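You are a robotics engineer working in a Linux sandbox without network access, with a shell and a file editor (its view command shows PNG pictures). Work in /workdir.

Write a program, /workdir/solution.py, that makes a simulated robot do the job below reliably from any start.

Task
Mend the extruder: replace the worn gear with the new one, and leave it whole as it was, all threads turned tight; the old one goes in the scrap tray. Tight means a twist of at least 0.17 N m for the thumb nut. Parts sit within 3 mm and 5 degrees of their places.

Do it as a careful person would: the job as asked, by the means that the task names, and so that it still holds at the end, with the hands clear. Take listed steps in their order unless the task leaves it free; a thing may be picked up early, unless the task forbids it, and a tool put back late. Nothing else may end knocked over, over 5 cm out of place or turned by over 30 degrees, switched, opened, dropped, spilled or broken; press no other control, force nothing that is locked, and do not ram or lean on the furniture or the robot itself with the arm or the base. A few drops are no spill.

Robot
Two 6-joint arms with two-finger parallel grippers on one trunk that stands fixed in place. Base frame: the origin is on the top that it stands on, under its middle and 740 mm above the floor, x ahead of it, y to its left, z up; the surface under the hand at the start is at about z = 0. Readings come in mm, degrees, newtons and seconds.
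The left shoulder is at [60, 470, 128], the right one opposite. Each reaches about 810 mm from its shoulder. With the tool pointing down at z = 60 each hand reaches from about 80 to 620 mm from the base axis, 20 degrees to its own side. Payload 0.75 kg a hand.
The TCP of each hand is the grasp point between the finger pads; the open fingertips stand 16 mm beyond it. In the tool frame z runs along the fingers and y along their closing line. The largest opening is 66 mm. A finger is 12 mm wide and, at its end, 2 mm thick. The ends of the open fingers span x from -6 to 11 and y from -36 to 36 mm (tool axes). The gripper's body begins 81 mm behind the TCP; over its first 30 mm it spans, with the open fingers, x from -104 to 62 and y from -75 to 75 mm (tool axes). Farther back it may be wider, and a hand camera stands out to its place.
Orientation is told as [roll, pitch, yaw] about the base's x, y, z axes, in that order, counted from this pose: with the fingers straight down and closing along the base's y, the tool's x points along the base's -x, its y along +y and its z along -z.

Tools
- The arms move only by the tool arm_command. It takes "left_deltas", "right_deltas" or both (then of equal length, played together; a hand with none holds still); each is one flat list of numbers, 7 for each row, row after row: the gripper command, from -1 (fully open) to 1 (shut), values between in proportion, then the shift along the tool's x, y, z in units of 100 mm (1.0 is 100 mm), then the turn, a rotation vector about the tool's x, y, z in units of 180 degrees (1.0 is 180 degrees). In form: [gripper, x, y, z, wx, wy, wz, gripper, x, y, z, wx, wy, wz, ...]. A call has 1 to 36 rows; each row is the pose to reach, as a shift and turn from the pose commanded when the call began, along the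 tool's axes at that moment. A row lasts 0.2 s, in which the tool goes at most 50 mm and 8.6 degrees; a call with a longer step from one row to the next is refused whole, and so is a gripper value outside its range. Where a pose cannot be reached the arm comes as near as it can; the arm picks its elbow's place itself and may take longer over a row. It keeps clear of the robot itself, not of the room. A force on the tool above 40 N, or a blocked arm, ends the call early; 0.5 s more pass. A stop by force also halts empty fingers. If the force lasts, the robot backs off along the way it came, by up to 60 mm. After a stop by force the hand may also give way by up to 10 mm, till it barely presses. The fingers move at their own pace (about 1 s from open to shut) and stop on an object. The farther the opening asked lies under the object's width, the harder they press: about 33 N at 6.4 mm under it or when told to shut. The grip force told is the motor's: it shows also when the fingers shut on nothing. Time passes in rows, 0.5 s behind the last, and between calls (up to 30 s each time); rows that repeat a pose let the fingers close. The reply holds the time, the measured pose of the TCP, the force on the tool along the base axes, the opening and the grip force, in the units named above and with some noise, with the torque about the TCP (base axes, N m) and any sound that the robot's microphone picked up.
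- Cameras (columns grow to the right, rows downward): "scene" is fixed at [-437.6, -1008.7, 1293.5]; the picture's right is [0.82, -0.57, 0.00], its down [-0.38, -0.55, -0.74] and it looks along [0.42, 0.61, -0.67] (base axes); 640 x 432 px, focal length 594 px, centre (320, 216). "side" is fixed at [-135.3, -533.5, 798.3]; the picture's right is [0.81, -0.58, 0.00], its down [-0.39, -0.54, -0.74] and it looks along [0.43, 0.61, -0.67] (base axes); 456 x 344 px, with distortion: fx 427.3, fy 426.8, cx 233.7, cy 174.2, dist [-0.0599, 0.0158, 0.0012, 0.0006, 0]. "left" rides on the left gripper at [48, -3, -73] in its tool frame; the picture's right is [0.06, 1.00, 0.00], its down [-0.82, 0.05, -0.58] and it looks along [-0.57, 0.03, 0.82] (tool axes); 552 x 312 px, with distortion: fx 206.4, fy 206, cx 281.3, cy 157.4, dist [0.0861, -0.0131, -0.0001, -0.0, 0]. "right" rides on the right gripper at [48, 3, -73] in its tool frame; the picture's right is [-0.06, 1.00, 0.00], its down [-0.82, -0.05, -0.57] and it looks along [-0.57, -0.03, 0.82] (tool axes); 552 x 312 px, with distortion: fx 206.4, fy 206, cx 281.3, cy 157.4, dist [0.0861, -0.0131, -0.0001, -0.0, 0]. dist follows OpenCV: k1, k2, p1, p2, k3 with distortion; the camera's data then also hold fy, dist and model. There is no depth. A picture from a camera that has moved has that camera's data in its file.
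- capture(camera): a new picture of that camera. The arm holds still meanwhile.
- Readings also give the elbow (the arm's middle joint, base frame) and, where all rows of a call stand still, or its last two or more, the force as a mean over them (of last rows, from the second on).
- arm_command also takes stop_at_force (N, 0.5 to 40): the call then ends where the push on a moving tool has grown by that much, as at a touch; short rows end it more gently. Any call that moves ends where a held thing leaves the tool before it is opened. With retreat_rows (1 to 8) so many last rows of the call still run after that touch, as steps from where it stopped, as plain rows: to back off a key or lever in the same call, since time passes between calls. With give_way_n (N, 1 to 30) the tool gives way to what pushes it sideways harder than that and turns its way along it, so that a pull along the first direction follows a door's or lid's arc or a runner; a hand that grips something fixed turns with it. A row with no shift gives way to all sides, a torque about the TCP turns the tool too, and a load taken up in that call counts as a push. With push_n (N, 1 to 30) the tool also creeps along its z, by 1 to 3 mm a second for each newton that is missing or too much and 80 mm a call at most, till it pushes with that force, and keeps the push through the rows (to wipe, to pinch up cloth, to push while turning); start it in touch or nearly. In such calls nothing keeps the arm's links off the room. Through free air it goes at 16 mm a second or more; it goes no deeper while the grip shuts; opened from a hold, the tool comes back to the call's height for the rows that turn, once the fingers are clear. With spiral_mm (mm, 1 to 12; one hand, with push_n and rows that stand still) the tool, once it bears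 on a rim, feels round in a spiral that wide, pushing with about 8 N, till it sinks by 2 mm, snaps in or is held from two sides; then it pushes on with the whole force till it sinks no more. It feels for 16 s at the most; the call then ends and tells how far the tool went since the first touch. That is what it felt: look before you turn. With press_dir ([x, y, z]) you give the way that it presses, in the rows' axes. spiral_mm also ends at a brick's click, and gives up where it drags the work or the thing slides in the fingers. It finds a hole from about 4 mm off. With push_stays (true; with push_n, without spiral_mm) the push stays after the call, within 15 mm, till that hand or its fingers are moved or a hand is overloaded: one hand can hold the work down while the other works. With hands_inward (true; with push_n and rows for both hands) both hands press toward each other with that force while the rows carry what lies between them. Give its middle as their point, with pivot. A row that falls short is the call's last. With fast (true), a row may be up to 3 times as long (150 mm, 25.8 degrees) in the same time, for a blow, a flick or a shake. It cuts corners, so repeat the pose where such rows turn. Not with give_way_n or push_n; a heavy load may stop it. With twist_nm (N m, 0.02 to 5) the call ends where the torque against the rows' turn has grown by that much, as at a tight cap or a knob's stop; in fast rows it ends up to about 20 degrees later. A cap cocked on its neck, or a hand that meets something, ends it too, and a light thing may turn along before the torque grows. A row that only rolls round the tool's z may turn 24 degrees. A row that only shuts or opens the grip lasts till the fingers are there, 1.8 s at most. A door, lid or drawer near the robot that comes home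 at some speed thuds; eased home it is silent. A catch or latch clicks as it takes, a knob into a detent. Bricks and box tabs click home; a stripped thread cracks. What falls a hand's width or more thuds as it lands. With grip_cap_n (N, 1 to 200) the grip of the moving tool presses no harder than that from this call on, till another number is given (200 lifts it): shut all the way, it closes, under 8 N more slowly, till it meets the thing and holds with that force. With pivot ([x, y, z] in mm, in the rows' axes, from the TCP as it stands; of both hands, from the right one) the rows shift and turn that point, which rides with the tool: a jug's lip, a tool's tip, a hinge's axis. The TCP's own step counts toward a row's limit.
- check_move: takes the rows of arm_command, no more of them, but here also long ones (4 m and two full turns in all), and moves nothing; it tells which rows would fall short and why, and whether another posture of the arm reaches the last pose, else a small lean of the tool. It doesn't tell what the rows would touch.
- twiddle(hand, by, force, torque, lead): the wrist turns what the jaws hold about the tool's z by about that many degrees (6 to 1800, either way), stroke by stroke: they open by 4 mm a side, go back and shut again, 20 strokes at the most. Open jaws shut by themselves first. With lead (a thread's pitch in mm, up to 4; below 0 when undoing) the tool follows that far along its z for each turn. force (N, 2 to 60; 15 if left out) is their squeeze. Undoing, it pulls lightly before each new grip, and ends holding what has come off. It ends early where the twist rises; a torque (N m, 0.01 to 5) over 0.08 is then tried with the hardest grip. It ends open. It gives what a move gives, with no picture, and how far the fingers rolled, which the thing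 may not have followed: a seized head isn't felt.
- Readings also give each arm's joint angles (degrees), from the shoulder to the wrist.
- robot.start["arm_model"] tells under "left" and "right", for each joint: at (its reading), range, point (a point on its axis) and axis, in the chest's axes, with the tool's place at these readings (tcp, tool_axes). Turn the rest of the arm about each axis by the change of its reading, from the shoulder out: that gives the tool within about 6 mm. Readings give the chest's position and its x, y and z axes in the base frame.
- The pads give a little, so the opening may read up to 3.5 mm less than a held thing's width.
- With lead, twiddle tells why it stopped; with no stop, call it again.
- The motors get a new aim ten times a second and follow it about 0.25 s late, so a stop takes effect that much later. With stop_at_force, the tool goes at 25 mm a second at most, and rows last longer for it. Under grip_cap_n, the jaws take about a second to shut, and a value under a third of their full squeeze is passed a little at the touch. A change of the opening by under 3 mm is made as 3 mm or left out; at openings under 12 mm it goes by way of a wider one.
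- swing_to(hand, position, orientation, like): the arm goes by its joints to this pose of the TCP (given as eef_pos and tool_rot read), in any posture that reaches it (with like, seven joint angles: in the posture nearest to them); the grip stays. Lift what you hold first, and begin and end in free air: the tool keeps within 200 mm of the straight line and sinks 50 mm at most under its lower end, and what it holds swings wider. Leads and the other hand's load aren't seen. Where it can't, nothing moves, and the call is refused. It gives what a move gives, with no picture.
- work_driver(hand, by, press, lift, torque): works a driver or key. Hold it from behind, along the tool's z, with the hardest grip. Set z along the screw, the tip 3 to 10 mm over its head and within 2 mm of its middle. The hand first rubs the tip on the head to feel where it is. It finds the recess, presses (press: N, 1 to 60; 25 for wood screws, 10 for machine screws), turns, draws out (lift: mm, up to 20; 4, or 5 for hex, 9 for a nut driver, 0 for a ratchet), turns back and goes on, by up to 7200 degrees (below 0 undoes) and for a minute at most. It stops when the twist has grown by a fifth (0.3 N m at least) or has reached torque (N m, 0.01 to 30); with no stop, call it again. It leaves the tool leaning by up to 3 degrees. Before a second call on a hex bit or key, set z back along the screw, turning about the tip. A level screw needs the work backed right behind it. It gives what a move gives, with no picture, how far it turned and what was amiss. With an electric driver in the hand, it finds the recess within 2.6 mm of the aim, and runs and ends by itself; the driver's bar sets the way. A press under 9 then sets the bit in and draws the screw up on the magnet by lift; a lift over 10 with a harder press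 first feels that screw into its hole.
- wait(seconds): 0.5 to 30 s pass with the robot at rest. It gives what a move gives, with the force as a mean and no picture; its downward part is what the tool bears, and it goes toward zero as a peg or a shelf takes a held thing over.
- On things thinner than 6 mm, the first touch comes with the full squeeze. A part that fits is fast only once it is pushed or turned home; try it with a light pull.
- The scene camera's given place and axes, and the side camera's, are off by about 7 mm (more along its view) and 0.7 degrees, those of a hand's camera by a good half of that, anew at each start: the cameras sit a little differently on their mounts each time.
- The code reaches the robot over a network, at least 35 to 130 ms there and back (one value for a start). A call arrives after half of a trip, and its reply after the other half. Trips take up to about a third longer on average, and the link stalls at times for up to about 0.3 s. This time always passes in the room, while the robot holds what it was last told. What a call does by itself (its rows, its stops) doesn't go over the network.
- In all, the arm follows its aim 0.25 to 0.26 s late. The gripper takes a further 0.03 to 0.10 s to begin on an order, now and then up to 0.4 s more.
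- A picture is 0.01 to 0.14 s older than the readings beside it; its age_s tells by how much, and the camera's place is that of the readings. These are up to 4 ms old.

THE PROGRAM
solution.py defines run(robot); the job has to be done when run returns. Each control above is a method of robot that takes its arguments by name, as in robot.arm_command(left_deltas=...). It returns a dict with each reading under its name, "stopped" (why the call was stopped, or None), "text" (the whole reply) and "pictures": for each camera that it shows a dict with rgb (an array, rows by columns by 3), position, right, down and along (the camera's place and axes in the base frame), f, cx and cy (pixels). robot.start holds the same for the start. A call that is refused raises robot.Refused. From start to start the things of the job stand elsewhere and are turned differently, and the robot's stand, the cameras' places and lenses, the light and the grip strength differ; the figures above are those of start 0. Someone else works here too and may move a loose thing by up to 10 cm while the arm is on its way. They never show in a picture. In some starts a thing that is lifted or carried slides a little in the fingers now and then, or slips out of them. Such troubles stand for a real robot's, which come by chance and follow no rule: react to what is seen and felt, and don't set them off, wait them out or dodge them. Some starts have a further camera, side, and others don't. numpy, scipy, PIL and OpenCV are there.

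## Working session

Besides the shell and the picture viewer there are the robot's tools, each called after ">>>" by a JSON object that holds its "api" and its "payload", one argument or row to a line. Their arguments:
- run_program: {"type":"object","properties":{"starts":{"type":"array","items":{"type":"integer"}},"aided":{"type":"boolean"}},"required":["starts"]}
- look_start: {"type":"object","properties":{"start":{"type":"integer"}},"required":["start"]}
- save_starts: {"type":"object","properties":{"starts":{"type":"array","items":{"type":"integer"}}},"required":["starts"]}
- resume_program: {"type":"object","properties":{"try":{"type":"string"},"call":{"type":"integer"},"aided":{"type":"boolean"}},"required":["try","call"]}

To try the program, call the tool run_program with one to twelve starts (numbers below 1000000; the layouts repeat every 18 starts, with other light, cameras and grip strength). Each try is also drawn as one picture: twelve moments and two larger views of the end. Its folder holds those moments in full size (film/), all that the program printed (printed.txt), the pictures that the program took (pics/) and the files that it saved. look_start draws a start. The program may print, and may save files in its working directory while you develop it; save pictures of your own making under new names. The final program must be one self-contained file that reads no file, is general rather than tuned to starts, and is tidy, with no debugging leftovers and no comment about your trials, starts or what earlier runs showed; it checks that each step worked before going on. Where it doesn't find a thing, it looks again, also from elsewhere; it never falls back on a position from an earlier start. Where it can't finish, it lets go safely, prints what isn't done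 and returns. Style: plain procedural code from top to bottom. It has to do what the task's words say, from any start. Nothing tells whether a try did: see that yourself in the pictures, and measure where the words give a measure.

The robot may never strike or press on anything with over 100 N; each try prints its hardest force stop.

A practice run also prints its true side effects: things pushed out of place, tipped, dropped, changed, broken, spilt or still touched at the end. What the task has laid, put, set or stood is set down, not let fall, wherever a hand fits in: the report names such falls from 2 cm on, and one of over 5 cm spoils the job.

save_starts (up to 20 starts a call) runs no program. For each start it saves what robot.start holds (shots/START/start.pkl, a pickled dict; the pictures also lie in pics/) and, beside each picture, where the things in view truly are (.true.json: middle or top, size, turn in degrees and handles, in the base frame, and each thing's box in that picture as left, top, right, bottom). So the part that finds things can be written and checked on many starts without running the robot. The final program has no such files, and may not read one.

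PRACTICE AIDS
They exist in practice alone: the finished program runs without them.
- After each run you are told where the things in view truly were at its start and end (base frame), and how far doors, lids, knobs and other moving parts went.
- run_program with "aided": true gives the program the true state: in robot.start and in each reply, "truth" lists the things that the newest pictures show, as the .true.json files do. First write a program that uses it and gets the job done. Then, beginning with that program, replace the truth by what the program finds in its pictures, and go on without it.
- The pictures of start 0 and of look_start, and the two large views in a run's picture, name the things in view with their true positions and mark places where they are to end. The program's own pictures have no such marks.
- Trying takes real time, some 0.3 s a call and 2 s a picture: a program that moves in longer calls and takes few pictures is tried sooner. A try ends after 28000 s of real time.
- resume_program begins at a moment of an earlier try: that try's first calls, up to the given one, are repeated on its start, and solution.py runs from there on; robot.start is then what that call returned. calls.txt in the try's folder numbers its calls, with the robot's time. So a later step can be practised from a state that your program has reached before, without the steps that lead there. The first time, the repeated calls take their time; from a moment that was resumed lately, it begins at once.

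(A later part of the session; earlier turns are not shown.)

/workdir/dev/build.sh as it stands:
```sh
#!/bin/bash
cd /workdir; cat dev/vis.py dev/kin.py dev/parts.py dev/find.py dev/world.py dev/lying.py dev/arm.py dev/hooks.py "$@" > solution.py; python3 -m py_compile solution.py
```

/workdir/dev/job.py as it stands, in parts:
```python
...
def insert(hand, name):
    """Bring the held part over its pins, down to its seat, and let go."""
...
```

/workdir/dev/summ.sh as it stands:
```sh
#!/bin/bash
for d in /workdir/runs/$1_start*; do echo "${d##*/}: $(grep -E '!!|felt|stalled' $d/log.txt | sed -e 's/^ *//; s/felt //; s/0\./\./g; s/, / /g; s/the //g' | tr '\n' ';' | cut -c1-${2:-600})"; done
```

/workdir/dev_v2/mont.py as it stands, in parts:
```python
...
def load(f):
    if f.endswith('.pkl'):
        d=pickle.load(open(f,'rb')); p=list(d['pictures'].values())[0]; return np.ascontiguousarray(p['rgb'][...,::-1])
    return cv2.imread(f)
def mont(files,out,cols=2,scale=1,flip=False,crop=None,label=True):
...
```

>>> {"api": "run_program", "payload": {
  "starts": [42,43,44,45,46,47,48,49,50,51,52,53]
}}

```text
start 42: the program ran to its end; ended at 1187 s after 847 calls; force stops 0; side effects: none; picture: runs/037_start42/film.png
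truly, at the start (base frame, mm): extruder middle [305.0, 138.0, 50.0], turned -51.0 degrees; new gear middle [293.0, 402.0, 15.0], turned -88.0 degrees; idler lever middle [316.0, 104.0, 73.0], turned -51.0 degrees; extruder cover middle [298.0, 146.0, 83.0], turned -51.0 degrees; thumb nut middle [264.0, 189.0, 93.0], turned -51.0 degrees; thumb nut middle [344.0, 115.0, 92.0], turned -51.0 degrees; feed knob middle [289.0, 157.0, 99.0], turned -51.0 degrees; worn gear middle [309.0, 132.0, 68.0], turned -51.0 degrees; extruder tray top [303.0, -190.0, 4.0], turned -115.0 degrees; extruder spares tray middle [293.0, 402.0, 8.0], turned -88.0 degrees; scrap tray middle [303.0, -190.0, 8.0], turned -115.0 degrees; extruder leaflet middle [565.0, 146.0, 133.0], turned -94.0 degrees
truly, at the end (base frame, mm): extruder middle [305.0, 139.0, 50.0], turned -51.0 degrees; new gear middle [310.0, 133.0, 68.0], turned -122.0 degrees; idler lever middle [316.0, 106.0, 73.0], turned -51.0 degrees; extruder cover middle [299.0, 147.0, 83.0], turned -51.0 degrees; thumb nut middle [263.0, 190.0, 92.0], turned 180.0 degrees; thumb nut middle [344.0, 116.0, 92.0], turned -170.0 degrees; feed knob middle [289.0, 158.0, 99.0], turned -53.0 degrees; worn gear middle [300.0, -190.0, 15.0], turned -118.0 degrees; extruder tray top [303.0, -190.0, 4.0], turned -115.0 degrees; extruder spares tray middle [293.0, 402.0, 8.0], turned -88.0 degrees; scrap tray middle [303.0, -190.0, 8.0], turned -115.0 degrees; extruder leaflet middle [565.0, 146.0, 133.0], turned -94.0 degrees

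start 43: the program ran to its end; ended at 1250 s after 921 calls; force stops 0; side effects: none; picture: runs/037_start43/film.png
truly, at the start (base frame, mm): extruder middle [269.0, 99.0, 50.0], turned -94.0 degrees; new gear middle [369.0, 438.0, 15.0], turned -120.0 degrees; idler lever middle [255.0, 67.0, 73.0], turned -94.0 degrees; extruder cover middle [270.0, 110.0, 83.0], turned -94.0 degrees; thumb nut middle [274.0, 165.0, 93.0], turned -94.0 degrees; thumb nut middle [282.0, 56.0, 92.0], turned -94.0 degrees; feed knob middle [271.0, 124.0, 99.0], turned -94.0 degrees; worn gear middle [269.0, 92.0, 68.0], turned -94.0 degrees; extruder tray top [162.0, -165.0, 4.0], turned -71.0 degrees; extruder leaflet middle [463.0, 48.0, 133.0], turned -86.0 degrees; scrap tray middle [162.0, -165.0, 8.0], turned -71.0 degrees; extruder spares tray middle [369.0, 438.0, 8.0], turned -120.0 degrees
truly, at the end (base frame, mm): extruder middle [271.0, 97.0, 50.0], turned -95.0 degrees; new gear middle [271.0, 90.0, 68.0], turned 147.0 degrees; idler lever middle [257.0, 65.0, 73.0], turned -95.0 degrees; extruder cover middle [273.0, 107.0, 83.0], turned -95.0 degrees; thumb nut middle [277.0, 163.0, 92.0], turned -74.0 degrees; thumb nut middle [284.0, 54.0, 92.0], turned 67.0 degrees; feed knob middle [273.0, 122.0, 99.0], turned -113.0 degrees; worn gear middle [161.0, -167.0, 15.0], turned -91.0 degrees; extruder tray top [162.0, -165.0, 4.0], turned -71.0 degrees; extruder spares tray middle [369.0, 438.0, 8.0], turned -120.0 degrees; scrap tray middle [162.0, -165.0, 8.0], turned -71.0 degrees; extruder leaflet middle [536.0, 38.0, 133.0], turned -95.0 degrees

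start 44: the program ran to its end; ended at 1379 s after 968 calls; force stops 0; side effects: none; picture: runs/037_start44/film.png
truly, at the start (base frame, mm): extruder middle [350.0, 105.0, 50.0], turned -124.0 degrees; new gear middle [361.0, 426.0, 15.0], turned -63.0 degrees; idler lever middle [321.0, 84.0, 73.0], turned -124.0 degrees; extruder cover middle [356.0, 115.0, 83.0], turned -124.0 degrees; thumb nut middle [386.0, 160.0, 93.0], turned -124.0 degrees; thumb nut middle [340.0, 62.0, 92.0], turned -124.0 degrees; feed knob middle [364.0, 126.0, 99.0], turned -124.0 degrees; worn gear middle [346.0, 100.0, 68.0], turned -124.0 degrees; extruder tray top [319.0, -136.0, 4.0], turned -118.0 degrees; scrap tray middle [319.0, -136.0, 8.0], turned -118.0 degrees; extruder leaflet middle [599.0, 121.0, 133.0], turned -93.0 degrees; extruder spares tray middle [361.0, 426.0, 8.0], turned -63.0 degrees
truly, at the end (base frame, mm): extruder middle [347.0, 107.0, 50.0], turned -124.0 degrees; new gear middle [343.0, 101.0, 68.0], turned -172.0 degrees; idler lever middle [319.0, 86.0, 73.0], turned -124.0 degrees; extruder cover middle [354.0, 115.0, 83.0], turned -124.0 degrees; thumb nut middle [384.0, 161.0, 92.0], turned -174.0 degrees; thumb nut middle [337.0, 63.0, 92.0], turned -51.0 degrees; feed knob middle [361.0, 127.0, 99.0], turned -123.0 degrees; worn gear middle [318.0, -133.0, 15.0], turned -151.0 degrees; extruder tray top [319.0, -136.0, 4.0], turned -118.0 degrees; extruder spares tray middle [361.0, 426.0, 8.0], turned -63.0 degrees; scrap tray middle [319.0, -136.0, 8.0], turned -118.0 degrees; extruder leaflet middle [599.0, 121.0, 133.0], turned -93.0 degrees

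start 45: the program ran to its end; ended at 1153 s after 812 calls; force stops 0; side effects: none; picture: runs/037_start45/film.png
truly, at the start (base frame, mm): extruder middle [248.0, 138.0, 50.0], turned -85.0 degrees; new gear middle [317.0, 374.0, 15.0], turned -80.0 degrees; idler lever middle [239.0, 104.0, 73.0], turned -85.0 degrees; extruder cover middle [248.0, 149.0, 83.0], turned -85.0 degrees; thumb nut middle [243.0, 204.0, 93.0], turned -85.0 degrees; thumb nut middle [268.0, 98.0, 92.0], turned -85.0 degrees; feed knob middle [246.0, 163.0, 99.0], turned -85.0 degrees; worn gear middle [249.0, 132.0, 68.0], turned -85.0 degrees; extruder tray top [262.0, -211.0, 4.0], turned -106.0 degrees; extruder spares tray middle [317.0, 374.0, 8.0], turned -80.0 degrees; scrap tray middle [262.0, -211.0, 8.0], turned -106.0 degrees; extruder leaflet middle [588.0, 142.0, 133.0], turned -98.0 degrees
truly, at the end (base frame, mm): extruder middle [248.0, 139.0, 50.0], turned -85.0 degrees; new gear middle [249.0, 132.0, 68.0], turned -157.0 degrees; idler lever middle [239.0, 104.0, 73.0], turned -85.0 degrees; extruder cover middle [248.0, 149.0, 83.0], turned -85.0 degrees; thumb nut middle [243.0, 205.0, 92.0], turned -7.0 degrees; thumb nut middle [267.0, 98.0, 92.0], turned 44.0 degrees; feed knob middle [246.0, 164.0, 99.0], turned -86.0 degrees; worn gear middle [257.0, -208.0, 15.0], turned -73.0 degrees; extruder tray top [262.0, -211.0, 4.0], turned -106.0 degrees; extruder spares tray middle [317.0, 374.0, 8.0], turned -80.0 degrees; scrap tray middle [262.0, -211.0, 8.0], turned -106.0 degrees; extruder leaflet middle [588.0, 142.0, 133.0], turned -98.0 degrees

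start 46: the program ran to its end; ended at 1105 s after 808 calls; force stops 0; side effects: none; picture: runs/037_start46/film.png
truly, at the start (base frame, mm): extruder middle [221.0, 178.0, 50.0], turned -105.0 degrees; new gear middle [277.0, 433.0, 15.0], turned -69.0 degrees; idler lever middle [201.0, 149.0, 73.0], turned -105.0 degrees; extruder cover middle [223.0, 189.0, 83.0], turned -105.0 degrees; thumb nut middle [237.0, 242.0, 93.0], turned -105.0 degrees; thumb nut middle [225.0, 133.0, 92.0], turned -105.0 degrees; feed knob middle [227.0, 202.0, 99.0], turned -105.0 degrees; worn gear middle [219.0, 171.0, 68.0], turned -105.0 degrees; extruder tray top [406.0, -155.0, 4.0], turned -91.0 degrees; extruder spares tray middle [277.0, 433.0, 8.0], turned -69.0 degrees; extruder leaflet middle [513.0, 223.0, 133.0], turned -86.0 degrees; spool stand leaflet middle [525.0, -815.0, 173.0], turned -90.0 degrees; scrap tray middle [406.0, -155.0, 8.0], turned -91.0 degrees
truly, at the end (base frame, mm): extruder middle [219.0, 179.0, 50.0], turned -105.0 degrees; new gear middle [217.0, 173.0, 68.0], turned -165.0 degrees; idler lever middle [199.0, 149.0, 73.0], turned -105.0 degrees; extruder cover middle [222.0, 189.0, 83.0], turned -105.0 degrees; thumb nut middle [236.0, 243.0, 92.0], turned -108.0 degrees; thumb nut middle [223.0, 134.0, 92.0], turned 40.0 degrees; feed knob middle [225.0, 203.0, 99.0], turned -106.0 degrees; worn gear middle [403.0, -153.0, 15.0], turned -89.0 degrees; extruder tray top [406.0, -155.0, 4.0], turned -91.0 degrees; extruder spares tray middle [277.0, 433.0, 8.0], turned -69.0 degrees; extruder leaflet middle [513.0, 223.0, 133.0], turned -86.0 degrees; scrap tray middle [406.0, -155.0, 8.0], turned -91.0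 degrees

start 47: the program ran to its end; ended at 1179 s after 833 calls; force stops 0; side effects: none; picture: runs/037_start47/film.png
truly, at the start (base frame, mm): extruder middle [242.0, 30.0, 50.0], turned -70.0 degrees; new gear middle [266.0, 314.0, 15.0], turned -71.0 degrees; idler lever middle [242.0, -5.0, 73.0], turned -70.0 degrees; extruder cover middle [238.0, 41.0, 83.0], turned -70.0 degrees; thumb nut middle [219.0, 92.0, 93.0], turned -70.0 degrees; thumb nut middle [271.0, -4.0, 92.0], turned -70.0 degrees; feed knob middle [233.0, 54.0, 99.0], turned -70.0 degrees; worn gear middle [244.0, 24.0, 68.0], turned -70.0 degrees; extruder tray top [289.0, -240.0, 4.0], turned -67.0 degrees; scrap tray middle [289.0, -240.0, 8.0], turned -67.0 degrees; extruder spares tray middle [266.0, 314.0, 8.0], turned -71.0 degrees; extruder leaflet middle [605.0, 28.0, 133.0], turned -87.0 degrees
truly, at the end (base frame, mm): extruder middle [242.0, 30.0, 50.0], turned -70.0 degrees; new gear middle [244.0, 23.0, 68.0], turned -104.0 degrees; idler lever middle [243.0, -6.0, 73.0], turned -70.0 degrees; extruder cover middle [239.0, 39.0, 83.0], turned -70.0 degrees; thumb nut middle [219.0, 92.0, 92.0], turned 2.0 degrees; thumb nut middle [271.0, -4.0, 92.0], turned 73.0 degrees; feed knob middle [233.0, 53.0, 99.0], turned -70.0 degrees; worn gear middle [285.0, -239.0, 15.0], turned 179.0 degrees; extruder tray top [289.0, -240.0, 4.0], turned -67.0 degrees; extruder spares tray middle [266.0, 314.0, 8.0], turned -71.0 degrees; scrap tray middle [289.0, -240.0, 8.0], turned -67.0 degrees

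start 48: the program ran to its end; ended at 1415 s after 1005 calls; force stops 0; side effects: none; picture: runs/037_start48/film.png
truly, at the start (base frame, mm): extruder middle [332.0, 81.0, 50.0], turned -141.0 degrees; new gear middle [428.0, 339.0, 15.0], turned -90.0 degrees; idler lever middle [299.0, 70.0, 73.0], turned -141.0 degrees; extruder cover middle [341.0, 88.0, 83.0], turned -141.0 degrees; thumb nut middle [384.0, 122.0, 93.0], turned -141.0 degrees; thumb nut middle [309.0, 42.0, 92.0], turned -141.0 degrees; feed knob middle [352.0, 97.0, 99.0], turned -141.0 degrees; worn gear middle [327.0, 77.0, 68.0], turned -141.0 degrees; extruder tray top [283.0, -268.0, 4.0], turned -57.0 degrees; extruder leaflet middle [566.0, -17.0, 133.0], turned -95.0 degrees; scrap tray middle [283.0, -268.0, 8.0], turned -57.0 degrees; extruder spares tray middle [428.0, 339.0, 8.0], turned -90.0 degrees
truly, at the end (base frame, mm): extruder middle [330.0, 81.0, 50.0], turned -145.0 degrees; new gear middle [324.0, 77.0, 68.0], turned 145.0 degrees; idler lever middle [295.0, 72.0, 73.0], turned -144.0 degrees; extruder cover middle [340.0, 87.0, 83.0], turned -145.0 degrees; thumb nut middle [384.0, 119.0, 92.0], turned -162.0 degrees; thumb nut middle [305.0, 44.0, 92.0], turned -65.0 degrees; feed knob middle [350.0, 96.0, 100.0], turned 32.0 degrees; worn gear middle [282.0, -270.0, 15.0], turned -136.0 degrees; extruder tray top [283.0, -268.0, 4.0], turned -57.0 degrees; scrap tray middle [283.0, -268.0, 8.0], turned -57.0 degrees; extruder spares tray middle [428.0, 339.0, 8.0], turned -90.0 degrees

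start 49: the program ran to its end; ended at 1145 s after 849 calls; force stops 0; side effects: none; picture: runs/037_start49/film.png
truly, at the start (base frame, mm): extruder middle [322.0, 142.0, 50.0], turned -122.0 degrees; new gear middle [309.0, 405.0, 15.0], turned -112.0 degrees; idler lever middle [294.0, 120.0, 73.0], turned -122.0 degrees; extruder cover middle [328.0, 151.0, 83.0], turned -122.0 degrees; thumb nut middle [358.0, 198.0, 93.0], turned -122.0 degrees; thumb nut middle [313.0, 98.0, 92.0], turned -122.0 degrees; feed knob middle [336.0, 163.0, 99.0], turned -122.0 degrees; worn gear middle [319.0, 136.0, 68.0], turned -122.0 degrees; extruder tray top [221.0, -150.0, 4.0], turned -91.0 degrees; extruder spares tray middle [309.0, 405.0, 8.0], turned -112.0 degrees; extruder leaflet middle [545.0, 170.0, 133.0], turned -87.0 degrees; spool stand leaflet middle [525.0, -815.0, 173.0], turned -90.0 degrees; scrap tray middle [221.0, -150.0, 8.0], turned -91.0 degrees
truly, at the end (base frame, mm): extruder middle [321.0, 143.0, 50.0], turned -122.0 degrees; new gear middle [317.0, 137.0, 68.0], turned 142.0 degrees; idler lever middle [293.0, 121.0, 73.0], turned -123.0 degrees; extruder cover middle [328.0, 152.0, 83.0], turned -122.0 degrees; thumb nut middle [356.0, 199.0, 92.0], turned -145.0 degrees; thumb nut middle [312.0, 99.0, 92.0], turned -5.0 degrees; feed knob middle [334.0, 164.0, 99.0], turned -137.0 degrees; worn gear middle [222.0, -148.0, 15.0], turned -42.0 degrees; extruder tray top [221.0, -150.0, 4.0], turned -91.0 degrees; extruder spares tray middle [309.0, 405.0, 8.0], turned -112.0 degrees; scrap tray middle [221.0, -150.0, 8.0], turned -91.0 degrees; extruder leaflet middle [545.0, 170.0, 133.0], turned -87.0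 degrees

start 50: the program ran to its end; ended at 1248 s after 880 calls; force stops 0; side effects: none; picture: runs/037_start50/film.png
truly, at the start (base frame, mm): extruder middle [304.0, -51.0, 50.0], turned -78.0 degrees; new gear middle [339.0, 281.0, 15.0], turned -79.0 degrees; idler lever middle [300.0, -86.0, 73.0], turned -78.0 degrees; extruder cover middle [302.0, -40.0, 83.0], turned -78.0 degrees; thumb nut middle [290.0, 14.0, 93.0], turned -78.0 degrees; thumb nut middle [329.0, -88.0, 92.0], turned -78.0 degrees; feed knob middle [299.0, -26.0, 99.0], turned -78.0 degrees; worn gear middle [306.0, -57.0, 68.0], turned -78.0 degrees; extruder tray top [429.0, -296.0, 4.0], turned -57.0 degrees; extruder leaflet middle [553.0, 64.0, 133.0], turned -91.0 degrees; scrap tray middle [429.0, -296.0, 8.0], turned -57.0 degrees; extruder spares tray middle [339.0, 281.0, 8.0], turned -79.0 degrees
truly, at the end (base frame, mm): extruder middle [305.0, -48.0, 50.0], turned -76.0 degrees; new gear middle [307.0, -54.0, 68.0], turned -111.0 degrees; idler lever middle [302.0, -83.0, 73.0], turned -76.0 degrees; extruder cover middle [303.0, -36.0, 83.0], turned -76.0 degrees; thumb nut middle [289.0, 16.0, 92.0], turned -23.0 degrees; thumb nut middle [331.0, -85.0, 92.0], turned -46.0 degrees; feed knob middle [299.0, -24.0, 99.0], turned -76.0 degrees; worn gear middle [429.0, -294.0, 15.0], turned 179.0 degrees; extruder tray top [429.0, -296.0, 4.0], turned -57.0 degrees; extruder spares tray middle [339.0, 281.0, 8.0], turned -79.0 degrees; scrap tray middle [429.0, -296.0, 8.0], turned -57.0 degrees; extruder leaflet middle [553.0, 64.0, 133.0], turned -91.0 degrees

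start 51: the program ran to its end; ended at 1230 s after 887 calls; force stops 1, the hardest at 41 N; side effects: none; picture: runs/037_start51/film.png
truly, at the start (base frame, mm): extruder middle [312.0, 22.0, 50.0], turned -85.0 degrees; new gear middle [348.0, 363.0, 15.0], turned -128.0 degrees; idler lever middle [303.0, -12.0, 73.0], turned -85.0 degrees; extruder cover middle [311.0, 33.0, 83.0], turned -85.0 degrees; thumb nut middle [306.0, 88.0, 93.0], turned -85.0 degrees; thumb nut middle [332.0, -19.0, 92.0], turned -85.0 degrees; feed knob middle [310.0, 47.0, 99.0], turned -85.0 degrees; worn gear middle [313.0, 15.0, 68.0], turned -85.0 degrees; extruder tray top [445.0, -274.0, 4.0], turned -103.0 degrees; scrap tray middle [445.0, -274.0, 8.0], turned -103.0 degrees; extruder leaflet middle [588.0, 148.0, 133.0], turned -91.0 degrees; extruder spares tray middle [348.0, 363.0, 8.0], turned -128.0 degrees
truly, at the end (base frame, mm): extruder middle [311.0, 14.0, 50.0], turned -89.0 degrees; new gear middle [311.0, 6.0, 68.0], turned 163.0 degrees; idler lever middle [300.0, -21.0, 73.0], turned -89.0 degrees; extruder cover middle [311.0, 24.0, 83.0], turned -89.0 degrees; thumb nut middle [309.0, 80.0, 92.0], turned -52.0 degrees; thumb nut middle [328.0, -28.0, 92.0], turned -138.0 degrees; feed knob middle [310.0, 39.0, 99.0], turned -89.0 degrees; worn gear middle [443.0, -273.0, 15.0], turned 180.0 degrees; extruder tray top [445.0, -274.0, 4.0], turned -103.0 degrees; extruder spares tray middle [348.0, 363.0, 8.0], turned -128.0 degrees; scrap tray middle [445.0, -274.0, 8.0], turned -103.0 degrees; extruder leaflet middle [588.0, 148.0, 133.0], turned -91.0 degrees

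start 52: the program ran to its end; ended at 1112 s after 832 calls; force stops 0; side effects: none; picture: runs/037_start52/film.png
truly, at the start (base frame, mm): extruder middle [209.0, 209.0, 50.0], turned -85.0 degrees; new gear middle [409.0, 466.0, 15.0], turned -92.0 degrees; idler lever middle [199.0, 175.0, 73.0], turned -85.0 degrees; extruder cover middle [208.0, 220.0, 83.0], turned -85.0 degrees; thumb nut middle [203.0, 275.0, 93.0], turned -85.0 degrees; thumb nut middle [228.0, 168.0, 92.0], turned -85.0 degrees; feed knob middle [207.0, 234.0, 99.0], turned -85.0 degrees; worn gear middle [209.0, 202.0, 68.0], turned -85.0 degrees; extruder tray top [258.0, -94.0, 4.0], turned -68.0 degrees; extruder spares tray middle [409.0, 466.0, 8.0], turned -92.0 degrees; spool stand leaflet middle [525.0, -815.0, 173.0], turned -90.0 degrees; scrap tray middle [258.0, -94.0, 8.0], turned -68.0 degrees
truly, at the end (base frame, mm): extruder middle [207.0, 210.0, 50.0], turned -85.0 degrees; new gear middle [207.0, 203.0, 68.0], turned 179.0 degrees; idler lever middle [198.0, 175.0, 73.0], turned -85.0 degrees; extruder cover middle [206.0, 221.0, 83.0], turned -85.0 degrees; thumb nut middle [202.0, 276.0, 92.0], turned -44.0 degrees; thumb nut middle [226.0, 170.0, 92.0], turned 1.0 degrees; feed knob middle [205.0, 235.0, 99.0], turned -100.0 degrees; worn gear middle [258.0, -94.0, 15.0], turned 180.0 degrees; extruder tray top [258.0, -94.0, 4.0], turned -68.0 degrees; extruder spares tray middle [409.0, 466.0, 8.0], turned -92.0 degrees; scrap tray middle [258.0, -94.0, 8.0], turned -68.0 degrees; extruder leaflet middle [515.0, 63.0, 133.0], turned -92.0 degrees

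start 53: the program ran to its end; ended at 1253 s after 910 calls; force stops 0; side effects: none; picture: runs/037_start53/film.png
truly, at the start (base frame, mm): extruder middle [302.0, 88.0, 50.0], turned -155.0 degrees; new gear middle [385.0, 397.0, 15.0], turned -121.0 degrees; idler lever middle [267.0, 85.0, 73.0], turned -155.0 degrees; extruder cover middle [312.0, 93.0, 83.0], turned -155.0 degrees; thumb nut middle [362.0, 116.0, 93.0], turned -155.0 degrees; thumb nut middle [271.0, 56.0, 92.0], turned -155.0 degrees; feed knob middle [325.0, 99.0, 99.0], turned -155.0 degrees; worn gear middle [296.0, 85.0, 68.0], turned -155.0 degrees; extruder tray top [280.0, -179.0, 4.0], turned -116.0 degrees; extruder leaflet middle [552.0, 45.0, 133.0], turned -95.0 degrees; scrap tray middle [280.0, -179.0, 8.0], turned -116.0 degrees; extruder spares tray middle [385.0, 397.0, 8.0], turned -121.0 degrees
truly, at the end (base frame, mm): extruder middle [299.0, 95.0, 50.0], turned -155.0 degrees; new gear middle [294.0, 92.0, 68.0], turned -84.0 degrees; idler lever middle [264.0, 91.0, 73.0], turned -155.0 degrees; extruder cover middle [310.0, 100.0, 83.0], turned -155.0 degrees; thumb nut middle [359.0, 123.0, 92.0], turned 151.0 degrees; thumb nut middle [268.0, 63.0, 92.0], turned -94.0 degrees; feed knob middle [322.0, 105.0, 99.0], turned -154.0 degrees; worn gear middle [282.0, -182.0, 15.0], turned -45.0 degrees; extruder tray top [280.0, -179.0, 4.0], turned -116.0 degrees; extruder spares tray middle [385.0, 397.0, 8.0], turned -121.0 degrees; scrap tray middle [280.0, -179.0, 8.0], turned -116.0 degrees; extruder leaflet middle [552.0, 45.0, 133.0], turned -95.0 degrees
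```

View /workdir/runs/037_start43/film.png

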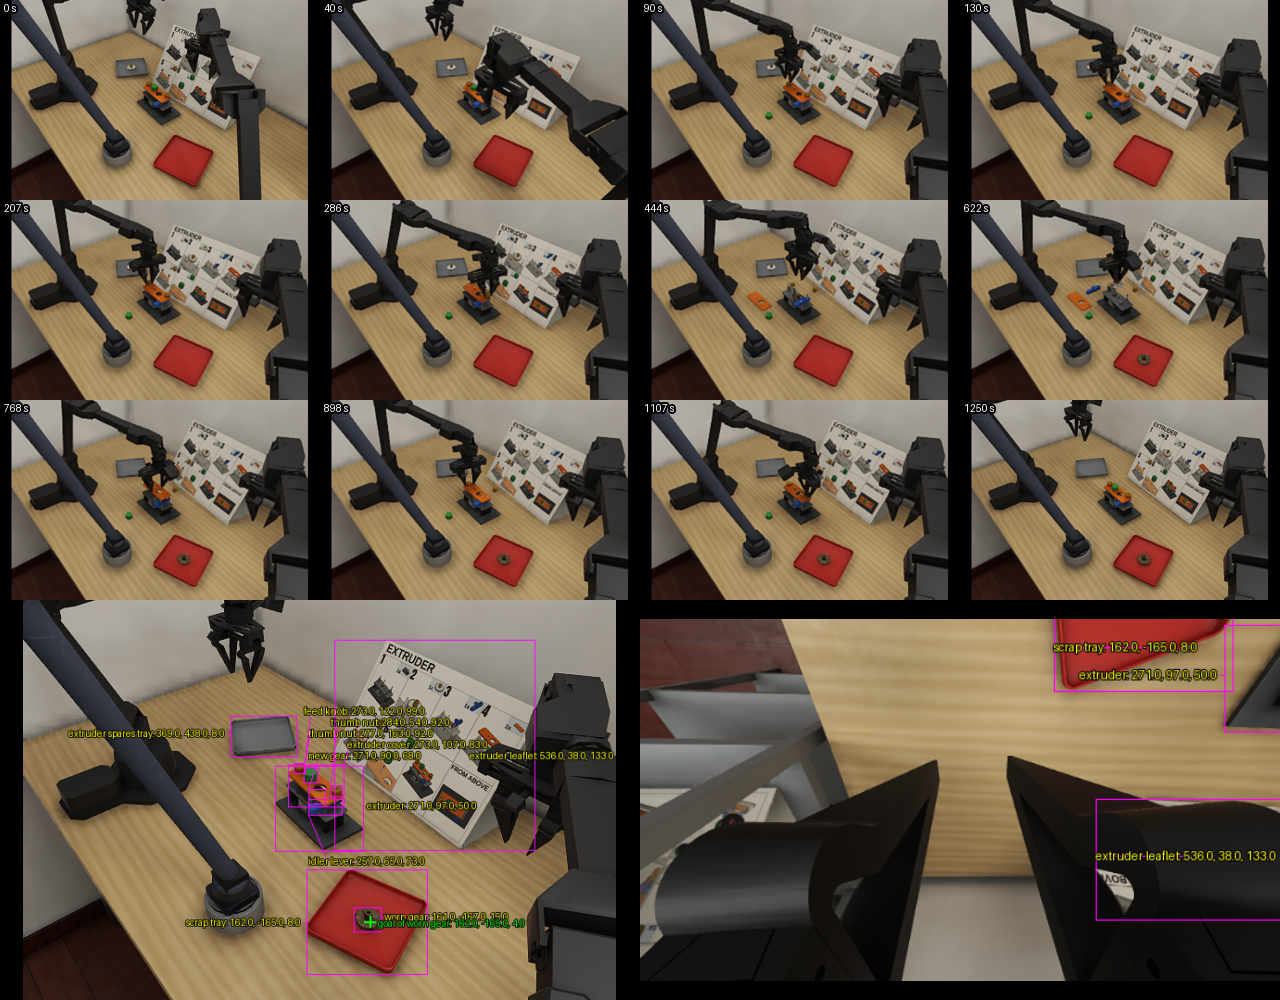

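```bash
cd /workdir && cp solution.py final_v6.py; head -5 runs/037_start51/calls.txt | cut -c1-200; grep -n -i "stop" runs/037_start51/calls.txt | cut -c1-200 | head -30; for s in 43 48 49 52 50; do echo $s; grep check_move runs/037_start$s/calls.txt | awk '{printf "%s ", $2}'; echo; done
```

```text
1 2.7 s arm_command
2 5.2 s arm_command
3 5.2 s capture
4 5.2 s capture
5 15.8 s arm_command
43
68.1 68.1 212.9 212.9 369.9 370.0 422.1 422.1 473.9 474.0 518.2 518.3 545.2 597.8 654.1 723.0 777.1 963.5 990.7 1180.2 
48
53.0 53.1 218.3 218.4 389.3 389.4 430.5 430.6 478.2 478.4 519.2 519.3 546.3 590.6 651.4 709.4 760.2 955.3 1195.0 
49
54.4 54.5 209.0 209.0 355.5 355.6 399.6 399.6 446.0 446.0 487.2 487.3 514.0 558.0 618.8 671.0 716.1 907.1 1090.4 
52
60.3 60.4 194.9 194.9 326.5 326.5 362.1 362.1 408.4 408.4 446.4 446.4 478.4 524.4 587.2 641.5 701.4 874.6 1068.9 
50
65.1 65.2 241.3 241.4 399.4 399.6 446.3 446.4 488.6 488.8 551.8 572.2 572.3 600.0 669.5 728.9 743.8 798.1 1016.9 1189.8 
```

```bash
cd /workdir && ls runs/037_start43/pics | head -50 | tr '\n' ' '; python3 - <<'EOF'
import sys,glob,cv2,json
sys.path.insert(0,'/workdir/dev')
from mont import mont
fs=sorted(glob.glob('/workdir/runs/037_start43/pics/*_left.png'))[1:13]
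ims=[]
for f in fs:
    im=cv2.resize(cv2.imread(f),None,fx=.58,fy=.58,interpolation=cv2.INTER_AREA); j=json.load(open(f[:-4]+'.json'))
    cv2.putText(im,f.split('/')[-1][:3]+' '+str([round(v) for v in j['position']]),(3,14),0,.45,(0,255,255),1); ims.append(im)
mont(ims,'/workdir/pics/m.png',4)
EOF
dev/build.sh dev/job.py
```

```text
000_left.json 000_left.png 000_right.json 000_right.png 000_scene.json 000_scene.png 000_side.json 000_side.png 005_scene.json 005_scene.png 006_side.json 006_side.png 009_left.json 009_left.png 012_left.json 012_left.png 014_left.json 014_left.png 022_right.json 022_right.png 028_left.json 028_left.png 031_left.json 031_left.png 033_left.json 033_left.png 035_left.json 035_left.png 037_left.json 037_left.png 046_left.json 046_left.png 051_left.json 051_left.png 060_left.json 060_left.png 064_left.json 064_left.png 066_left.json 066_left.png 069_left.json 069_left.png 071_left.json 071_left.png 076_left.json 076_left.png 089_left.json 089_left.png 099_left.json 099_left.png 
```

View /workdir/pics/m.png

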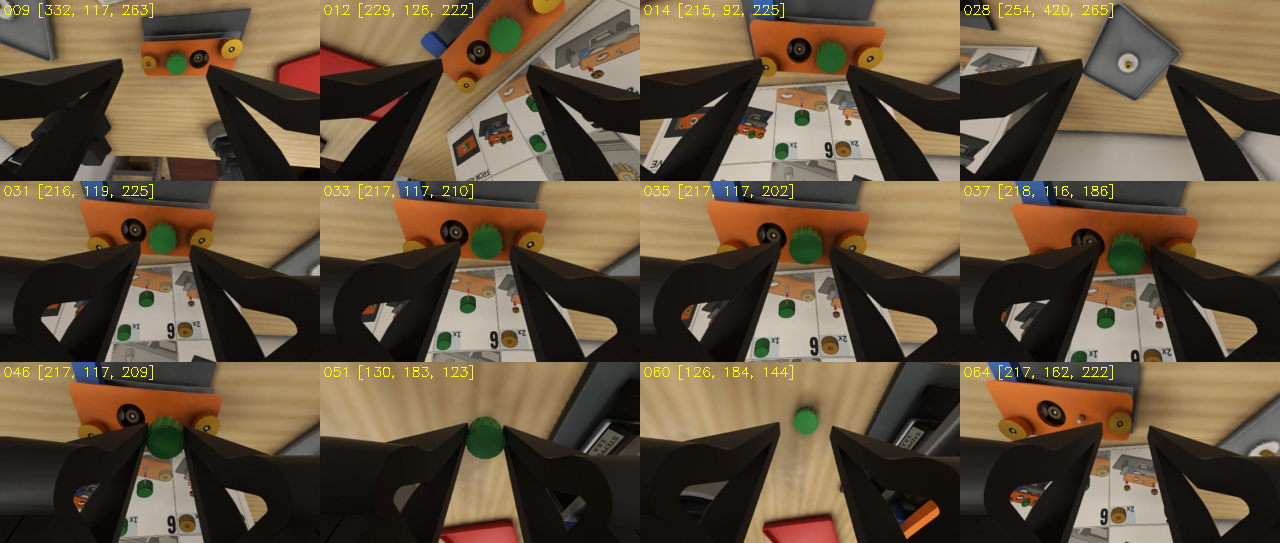

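```bash
cd /workdir && ls runs/037_start43/film; python3 - <<'EOF'
import sys,glob,cv2,json
sys.path.insert(0,'/workdir/dev')
from mont import mont
fs=sorted(glob.glob('/workdir/runs/037_start43/film/*.png'))[:12]
ims=[]
for f in fs:
    im=cv2.imread(f); h,w=im.shape[:2]; im=cv2.resize(im[:int(h*.75),int(w*.3):int(w*.9)],(320,270),interpolation=cv2.INTER_AREA)
    cv2.putText(im,f.split('/')[-1],(3,14),0,.45,(0,255,255),1); ims.append(im)
mont(ims,'/workdir/pics/m.png',4)
EOF
```

```text
00_0s.png
01_40s.png
02_90s.png
03_130s.png
04_207s.png
05_286s.png
06_444s.png
07_622s.png
08_768s.png
09_898s.png
10_1107s.png
11_1250s.png
```

View /workdir/pics/m.png

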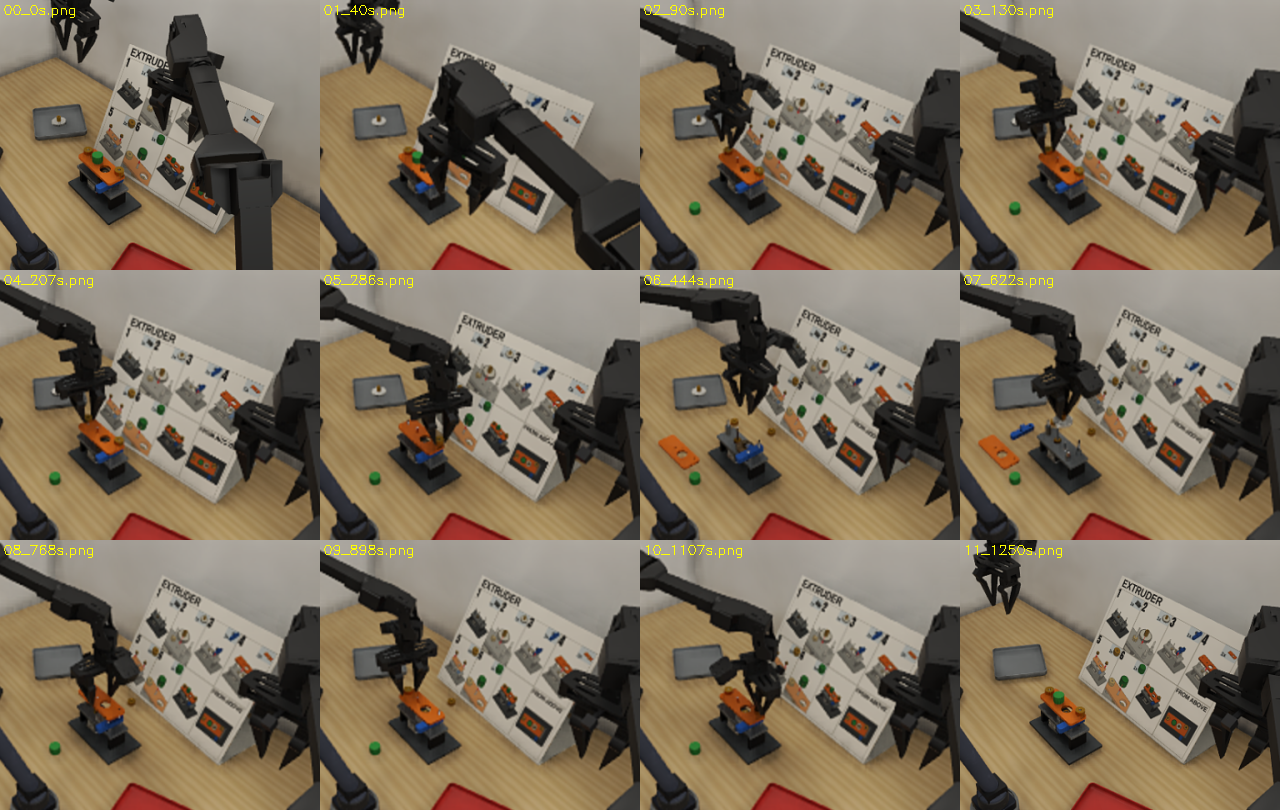

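>>> {"api": "run_program", "payload": {
  "starts": [43,44,48,49,51,52]
}}

```text
start 43: the program ran to its end; ended at 1276 s after 945 calls; force stops 0; side effects: none; picture: runs/038_start43/film.png
truly, at the start (base frame, mm): extruder middle [269.0, 99.0, 50.0], turned -94.0 degrees; new gear middle [369.0, 438.0, 15.0], turned -120.0 degrees; idler lever middle [255.0, 67.0, 73.0], turned -94.0 degrees; extruder cover middle [270.0, 110.0, 83.0], turned -94.0 degrees; thumb nut middle [274.0, 165.0, 93.0], turned -94.0 degrees; thumb nut middle [282.0, 56.0, 92.0], turned -94.0 degrees; feed knob middle [271.0, 124.0, 99.0], turned -94.0 degrees; worn gear middle [269.0, 92.0, 68.0], turned -94.0 degrees; extruder tray top [162.0, -165.0, 4.0], turned -71.0 degrees; extruder leaflet middle [463.0, 48.0, 133.0], turned -86.0 degrees; scrap tray middle [162.0, -165.0, 8.0], turned -71.0 degrees; extruder spares tray middle [369.0, 438.0, 8.0], turned -120.0 degrees
truly, at the end (base frame, mm): extruder middle [270.0, 99.0, 50.0], turned -94.0 degrees; new gear middle [269.0, 92.0, 68.0], turned 146.0 degrees; idler lever middle [256.0, 66.0, 73.0], turned -94.0 degrees; extruder cover middle [271.0, 109.0, 83.0], turned -94.0 degrees; thumb nut middle [274.0, 165.0, 92.0], turned -56.0 degrees; thumb nut middle [283.0, 56.0, 92.0], turned 65.0 degrees; feed knob middle [271.0, 124.0, 99.0], turned -94.0 degrees; worn gear middle [160.0, -164.0, 15.0], turned 17.0 degrees; extruder tray top [162.0, -165.0, 4.0], turned -71.0 degrees; extruder spares tray middle [369.0, 438.0, 8.0], turned -120.0 degrees; scrap tray middle [162.0, -165.0, 8.0], turned -71.0 degrees; extruder leaflet middle [538.0, 40.0, 133.0], turned -94.0 degrees

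start 44: the program ran to its end; ended at 1277 s after 900 calls; force stops 0; side effects: none; picture: runs/038_start44/film.png
truly, at the start (base frame, mm): extruder middle [350.0, 105.0, 50.0], turned -124.0 degrees; new gear middle [361.0, 426.0, 15.0], turned -63.0 degrees; idler lever middle [321.0, 84.0, 73.0], turned -124.0 degrees; extruder cover middle [356.0, 115.0, 83.0], turned -124.0 degrees; thumb nut middle [386.0, 160.0, 93.0], turned -124.0 degrees; thumb nut middle [340.0, 62.0, 92.0], turned -124.0 degrees; feed knob middle [364.0, 126.0, 99.0], turned -124.0 degrees; worn gear middle [346.0, 100.0, 68.0], turned -124.0 degrees; extruder tray top [319.0, -136.0, 4.0], turned -118.0 degrees; scrap tray middle [319.0, -136.0, 8.0], turned -118.0 degrees; extruder leaflet middle [599.0, 121.0, 133.0], turned -93.0 degrees; extruder spares tray middle [361.0, 426.0, 8.0], turned -63.0 degrees
truly, at the end (base frame, mm): extruder middle [347.0, 106.0, 50.0], turned -123.0 degrees; new gear middle [343.0, 100.0, 68.0], turned -172.0 degrees; idler lever middle [319.0, 85.0, 73.0], turned -123.0 degrees; extruder cover middle [354.0, 116.0, 83.0], turned -123.0 degrees; thumb nut middle [383.0, 161.0, 92.0], turned -153.0 degrees; thumb nut middle [337.0, 62.0, 92.0], turned 7.0 degrees; feed knob middle [361.0, 127.0, 99.0], turned -123.0 degrees; worn gear middle [318.0, -133.0, 15.0], turned -153.0 degrees; extruder tray top [319.0, -136.0, 4.0], turned -118.0 degrees; extruder spares tray middle [361.0, 426.0, 8.0], turned -63.0 degrees; scrap tray middle [319.0, -136.0, 8.0], turned -118.0 degrees; extruder leaflet middle [599.0, 121.0, 133.0], turned -93.0 degrees

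start 48: the program ran to its end; ended at 1211 s after 870 calls; force stops 0; side effects: none; picture: runs/038_start48/film.png
truly, at the start (base frame, mm): extruder middle [332.0, 81.0, 50.0], turned -141.0 degrees; new gear middle [428.0, 339.0, 15.0], turned -90.0 degrees; idler lever middle [299.0, 70.0, 73.0], turned -141.0 degrees; extruder cover middle [341.0, 88.0, 83.0], turned -141.0 degrees; thumb nut middle [384.0, 122.0, 93.0], turned -141.0 degrees; thumb nut middle [309.0, 42.0, 92.0], turned -141.0 degrees; feed knob middle [352.0, 97.0, 99.0], turned -141.0 degrees; worn gear middle [327.0, 77.0, 68.0], turned -141.0 degrees; extruder tray top [283.0, -268.0, 4.0], turned -57.0 degrees; extruder leaflet middle [566.0, -17.0, 133.0], turned -95.0 degrees; scrap tray middle [283.0, -268.0, 8.0], turned -57.0 degrees; extruder spares tray middle [428.0, 339.0, 8.0], turned -90.0 degrees
truly, at the end (base frame, mm): extruder middle [330.0, 83.0, 50.0], turned -144.0 degrees; new gear middle [325.0, 79.0, 68.0], turned 145.0 degrees; idler lever middle [296.0, 72.0, 73.0], turned -144.0 degrees; extruder cover middle [340.0, 89.0, 83.0], turned -144.0 degrees; thumb nut middle [384.0, 121.0, 92.0], turned -163.0 degrees; thumb nut middle [305.0, 45.0, 92.0], turned -52.0 degrees; feed knob middle [350.0, 97.0, 99.0], turned -143.0 degrees; worn gear middle [283.0, -270.0, 15.0], turned -135.0 degrees; extruder tray top [283.0, -268.0, 4.0], turned -57.0 degrees; scrap tray middle [283.0, -268.0, 8.0], turned -57.0 degrees; extruder spares tray middle [428.0, 339.0, 8.0], turned -90.0 degrees

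start 49: the program ran to its end; ended at 1208 s after 893 calls; force stops 0; side effects: none; picture: runs/038_start49/film.png
truly, at the start (base frame, mm): extruder middle [322.0, 142.0, 50.0], turned -122.0 degrees; new gear middle [309.0, 405.0, 15.0], turned -112.0 degrees; idler lever middle [294.0, 120.0, 73.0], turned -122.0 degrees; extruder cover middle [328.0, 151.0, 83.0], turned -122.0 degrees; thumb nut middle [358.0, 198.0, 93.0], turned -122.0 degrees; thumb nut middle [313.0, 98.0, 92.0], turned -122.0 degrees; feed knob middle [336.0, 163.0, 99.0], turned -122.0 degrees; worn gear middle [319.0, 136.0, 68.0], turned -122.0 degrees; extruder tray top [221.0, -150.0, 4.0], turned -91.0 degrees; extruder spares tray middle [309.0, 405.0, 8.0], turned -112.0 degrees; extruder leaflet middle [545.0, 170.0, 133.0], turned -87.0 degrees; spool stand leaflet middle [525.0, -815.0, 173.0], turned -90.0 degrees; scrap tray middle [221.0, -150.0, 8.0], turned -91.0 degrees
truly, at the end (base frame, mm): extruder middle [315.0, 144.0, 50.0], turned -126.0 degrees; new gear middle [311.0, 139.0, 68.0], turned 137.0 degrees; idler lever middle [286.0, 123.0, 73.0], turned -126.0 degrees; extruder cover middle [322.0, 153.0, 83.0], turned -126.0 degrees; thumb nut middle [354.0, 197.0, 92.0], turned -159.0 degrees; thumb nut middle [303.0, 100.0, 92.0], turned -8.0 degrees; feed knob middle [330.0, 164.0, 99.0], turned -126.0 degrees; worn gear middle [222.0, -149.0, 15.0], turned -156.0 degrees; extruder tray top [221.0, -150.0, 4.0], turned -91.0 degrees; extruder spares tray middle [309.0, 405.0, 8.0], turned -112.0 degrees; scrap tray middle [221.0, -150.0, 8.0], turned -91.0 degrees; extruder leaflet middle [545.0, 170.0, 133.0], turned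 -87.0 degrees

start 51: the program ran to its end; ended at 1160 s after 842 calls; force stops 0; side effects: none; picture: runs/038_start51/film.png
truly, at the start (base frame, mm): extruder middle [312.0, 22.0, 50.0], turned -85.0 degrees; new gear middle [348.0, 363.0, 15.0], turned -128.0 degrees; idler lever middle [303.0, -12.0, 73.0], turned -85.0 degrees; extruder cover middle [311.0, 33.0, 83.0], turned -85.0 degrees; thumb nut middle [306.0, 88.0, 93.0], turned -85.0 degrees; thumb nut middle [332.0, -19.0, 92.0], turned -85.0 degrees; feed knob middle [310.0, 47.0, 99.0], turned -85.0 degrees; worn gear middle [313.0, 15.0, 68.0], turned -85.0 degrees; extruder tray top [445.0, -274.0, 4.0], turned -103.0 degrees; scrap tray middle [445.0, -274.0, 8.0], turned -103.0 degrees; extruder leaflet middle [588.0, 148.0, 133.0], turned -91.0 degrees; extruder spares tray middle [348.0, 363.0, 8.0], turned -128.0 degrees
truly, at the end (base frame, mm): extruder middle [310.0, 20.0, 50.0], turned -87.0 degrees; new gear middle [311.0, 13.0, 68.0], turned 165.0 degrees; idler lever middle [300.0, -14.0, 73.0], turned -87.0 degrees; extruder cover middle [310.0, 30.0, 83.0], turned -87.0 degrees; thumb nut middle [306.0, 86.0, 92.0], turned -51.0 degrees; thumb nut middle [329.0, -21.0, 92.0], turned -71.0 degrees; feed knob middle [309.0, 45.0, 99.0], turned -87.0 degrees; worn gear middle [443.0, -274.0, 15.0], turned -172.0 degrees; extruder tray top [445.0, -274.0, 4.0], turned -103.0 degrees; extruder spares tray middle [348.0, 362.0, 8.0], turned -128.0 degrees; scrap tray middle [445.0, -274.0, 8.0], turned -103.0 degrees; extruder leaflet middle [588.0, 148.0, 133.0], turned -91.0 degrees

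start 52: the program ran to its end; ended at 1096 s after 810 calls; force stops 0; side effects: none; picture: runs/038_start52/film.png
truly, at the start (base frame, mm): extruder middle [209.0, 209.0, 50.0], turned -85.0 degrees; new gear middle [409.0, 466.0, 15.0], turned -92.0 degrees; idler lever middle [199.0, 175.0, 73.0], turned -85.0 degrees; extruder cover middle [208.0, 220.0, 83.0], turned -85.0 degrees; thumb nut middle [203.0, 275.0, 93.0], turned -85.0 degrees; thumb nut middle [228.0, 168.0, 92.0], turned -85.0 degrees; feed knob middle [207.0, 234.0, 99.0], turned -85.0 degrees; worn gear middle [209.0, 202.0, 68.0], turned -85.0 degrees; extruder tray top [258.0, -94.0, 4.0], turned -68.0 degrees; extruder spares tray middle [409.0, 466.0, 8.0], turned -92.0 degrees; spool stand leaflet middle [525.0, -815.0, 173.0], turned -90.0 degrees; scrap tray middle [258.0, -94.0, 8.0], turned -68.0 degrees
truly, at the end (base frame, mm): extruder middle [208.0, 210.0, 50.0], turned -86.0 degrees; new gear middle [208.0, 203.0, 68.0], turned 179.0 degrees; idler lever middle [199.0, 176.0, 73.0], turned -86.0 degrees; extruder cover middle [207.0, 221.0, 83.0], turned -86.0 degrees; thumb nut middle [203.0, 275.0, 92.0], turned -44.0 degrees; thumb nut middle [227.0, 169.0, 92.0], turned 10.0 degrees; feed knob middle [206.0, 235.0, 99.0], turned -86.0 degrees; worn gear middle [258.0, -97.0, 15.0], turned 167.0 degrees; extruder tray top [258.0, -94.0, 4.0], turned -68.0 degrees; extruder spares tray middle [409.0, 466.0, 8.0], turned -92.0 degrees; scrap tray middle [258.0, -94.0, 8.0], turned -68.0 degrees; extruder leaflet middle [515.0, 63.0, 133.0], turned -92.0 degrees
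```

```bash
cd /workdir; dev/summ.sh 038 500; diff <(grep -v '^\s*$' final_v6.py) <(grep -v '^\s*$' solution.py) | grep '^[<>]' | grep -v "log(" | cut -c1-110 | grep -v "_pk\|_log\|^> def \|^>     [a-z]* = " | head -30; python3 - <<'EOF'
import json,glob,numpy as np
for s in (49,52,50):
    fs=sorted(glob.glob(f'/workdir/runs/037_start{s}/pics/*_left.json' if s!=50 else f'/workdir/runs/037_start{s}/pics/*_right.json'),key=lambda f:int(f.split('/')[-1].split('_')[0]))
    out=[]
    for f in fs[5:14]+fs[-10:]:
        j=json.load(open(f)); out.append('%s z%d y%d'%(f.split('/')[-1][:3],j['position'][2],np.degrees(np.arctan2(j['right'][1],j['right'][0]))))
    print(s,' | '.join(out))
EOF
grep "spot\|rough" runs/038_start43/log.txt
```

```text
038_start43: [.25 .31 .29];!! fingers can't get round nut B;!! fingers can't get round nut B;!! fingers can't get round nut B;!! fingers can't get round nut B;[.19 .17 .15 .04 .18];[.07 .2 .28 .31];
038_start44: !! cover slipped out of fingers;[.1 .11 .2 .19 .24];[.22 .25 .27 .34];[.13 .2 .16 .05 .11];[.08 .2 .27 .26 .29];[.26 .34];
038_start48: [.14 .14 .17 .21 .25];[.26 .26 .31 .3];[.16 .08 .14 .16 .24];[.16 .3 .35];
038_start49: !! cover slipped out of fingers;[.1 .16 .21 .26 .26];[.29 .22 .3 .39];[.18 .21 .24 .29 .29];[.3 .24 .22 .21 .15];[.18 .12 .17 .16 .21];[.25 .35];
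038_start51: [.19 .15 .13 .15 .19];[.19 .24 .27 .33];[.24 .27 .23 .29 .37];
038_start52: [.01 .1 .23 .24 .3];[.17 .3 .33];[.2 .26 .26 .25 .3];[.21 .27 .3 .37];
<                 edges=len(hit), surprise=np.sqrt(x @ W @ x))
>                 edges=len(hit), surprise=np.sqrt(x @ W @ x), e=e, hit=hit)
>     note(view, name, best, best["ok"], prior)
>     trace(hand, options, reply)
> np.set_printoptions(suppress=True, linewidth=220, precision=1)
>     if S.thing['extruder'].state == 'loose': t = carry(inv(pose('extruder')), t)
>     return {k: v for k, v in vars(S).items() if k not in ('robot', 'now')}, {k: v for k, v in S.now.items() 
>     if 'k' not in view:
>     view['fits'].append({k: (v if k != 'e' else dict(P=v['P'])) for k, v in fit.items() if k in ('T', 'e', '
>     return out
<             _, share, T = climb([evidence(look(hand), name)], name, pose(name), (4, 2, 1, 0.5), level=True)
>             _, share, T = climb([evidence(snap(hand), name)], name, pose(name), (4, 2, 1, 0.5), level=True)
>         snap(taker)
>         snap(taker)
>             checkpoint((step.__name__ + "_" + "".join(what)).replace(" ", ""))
>             checkpoint(f"again_{int(S.now['time'])}")
49 026 z223 y61 | 028 z208 y61 | 030 z199 y61 | 032 z181 y61 | 040 z208 y61 | 045 z129 y-25 | 058 z151 y-25 | 062 z220 y61 | 064 z201 y61 | 865 z214 y153 | 869 z173 y-24 | 871 z128 y-24 | 873 z120 y-26 | 875 z94 y-26 | 881 z114 y-26 | 884 z214 y62 | 890 z198 y61 | 897 z193 y61 | 908 z214 y61
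52 026 z219 y101 | 028 z203 y101 | 030 z195 y101 | 032 z180 y101 | 041 z205 y101 | 046 z127 y35 | 055 z145 y35 | 059 z216 y100 | 061 z199 y100 | 853 z214 y139 | 857 z168 y37 | 859 z124 y37 | 862 z115 y35 | 864 z95 y35 | 871 z111 y36 | 874 z209 y102 | 877 z194 y101 | 880 z187 y101 | 889 z211 y101
50 026 z217 y105 | 028 z203 y105 | 030 z194 y105 | 032 z184 y105 | 041 z207 y105 | 046 z121 y-177 | 055 z144 y-176 | 197 z217 y106 | 199 z200 y106 | 892 z219 y-94 | 896 z174 y-174 | 898 z127 y-173 | 901 z116 y-175 | 903 z96 y-176 | 909 z114 y-175 | 912 z211 y109 | 917 z196 y107 | 925 z191 y107 | 938 z213 y107
   rough extruder 0.7078504320344622 [264.1 121.9] 82.5
   rough scrap tray 0.9532758796618659 [ 157.5 -160. ] 22.5
   rough spares tray 0.7062234330810486 [362.5 432.5] 59.99999999999999
   spot knob [135. 140.] wrist -12.804266065286782 clear [30.] cost 134.73719765649594
   spot nut A [322.5 265. ] wrist 7.988141725524855 clear [30.] cost 115.45973309569473
   spot nut B [397.5 152.5] wrist 43.25105395544577 clear [30.] cost 170.57874965709786
   spot cover [172.5 277.5] wrist -0.3026807204880697 clear [30.] cost 186.52563092852455
   spot lever [ 97.5 215. ] wrist -8.365886124032585 clear [30.] cost 211.03632945832487
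   spot worn gear [110.   77.5] wrist 112.7402759537402 clear [15.] cost 403.1186584131964
```

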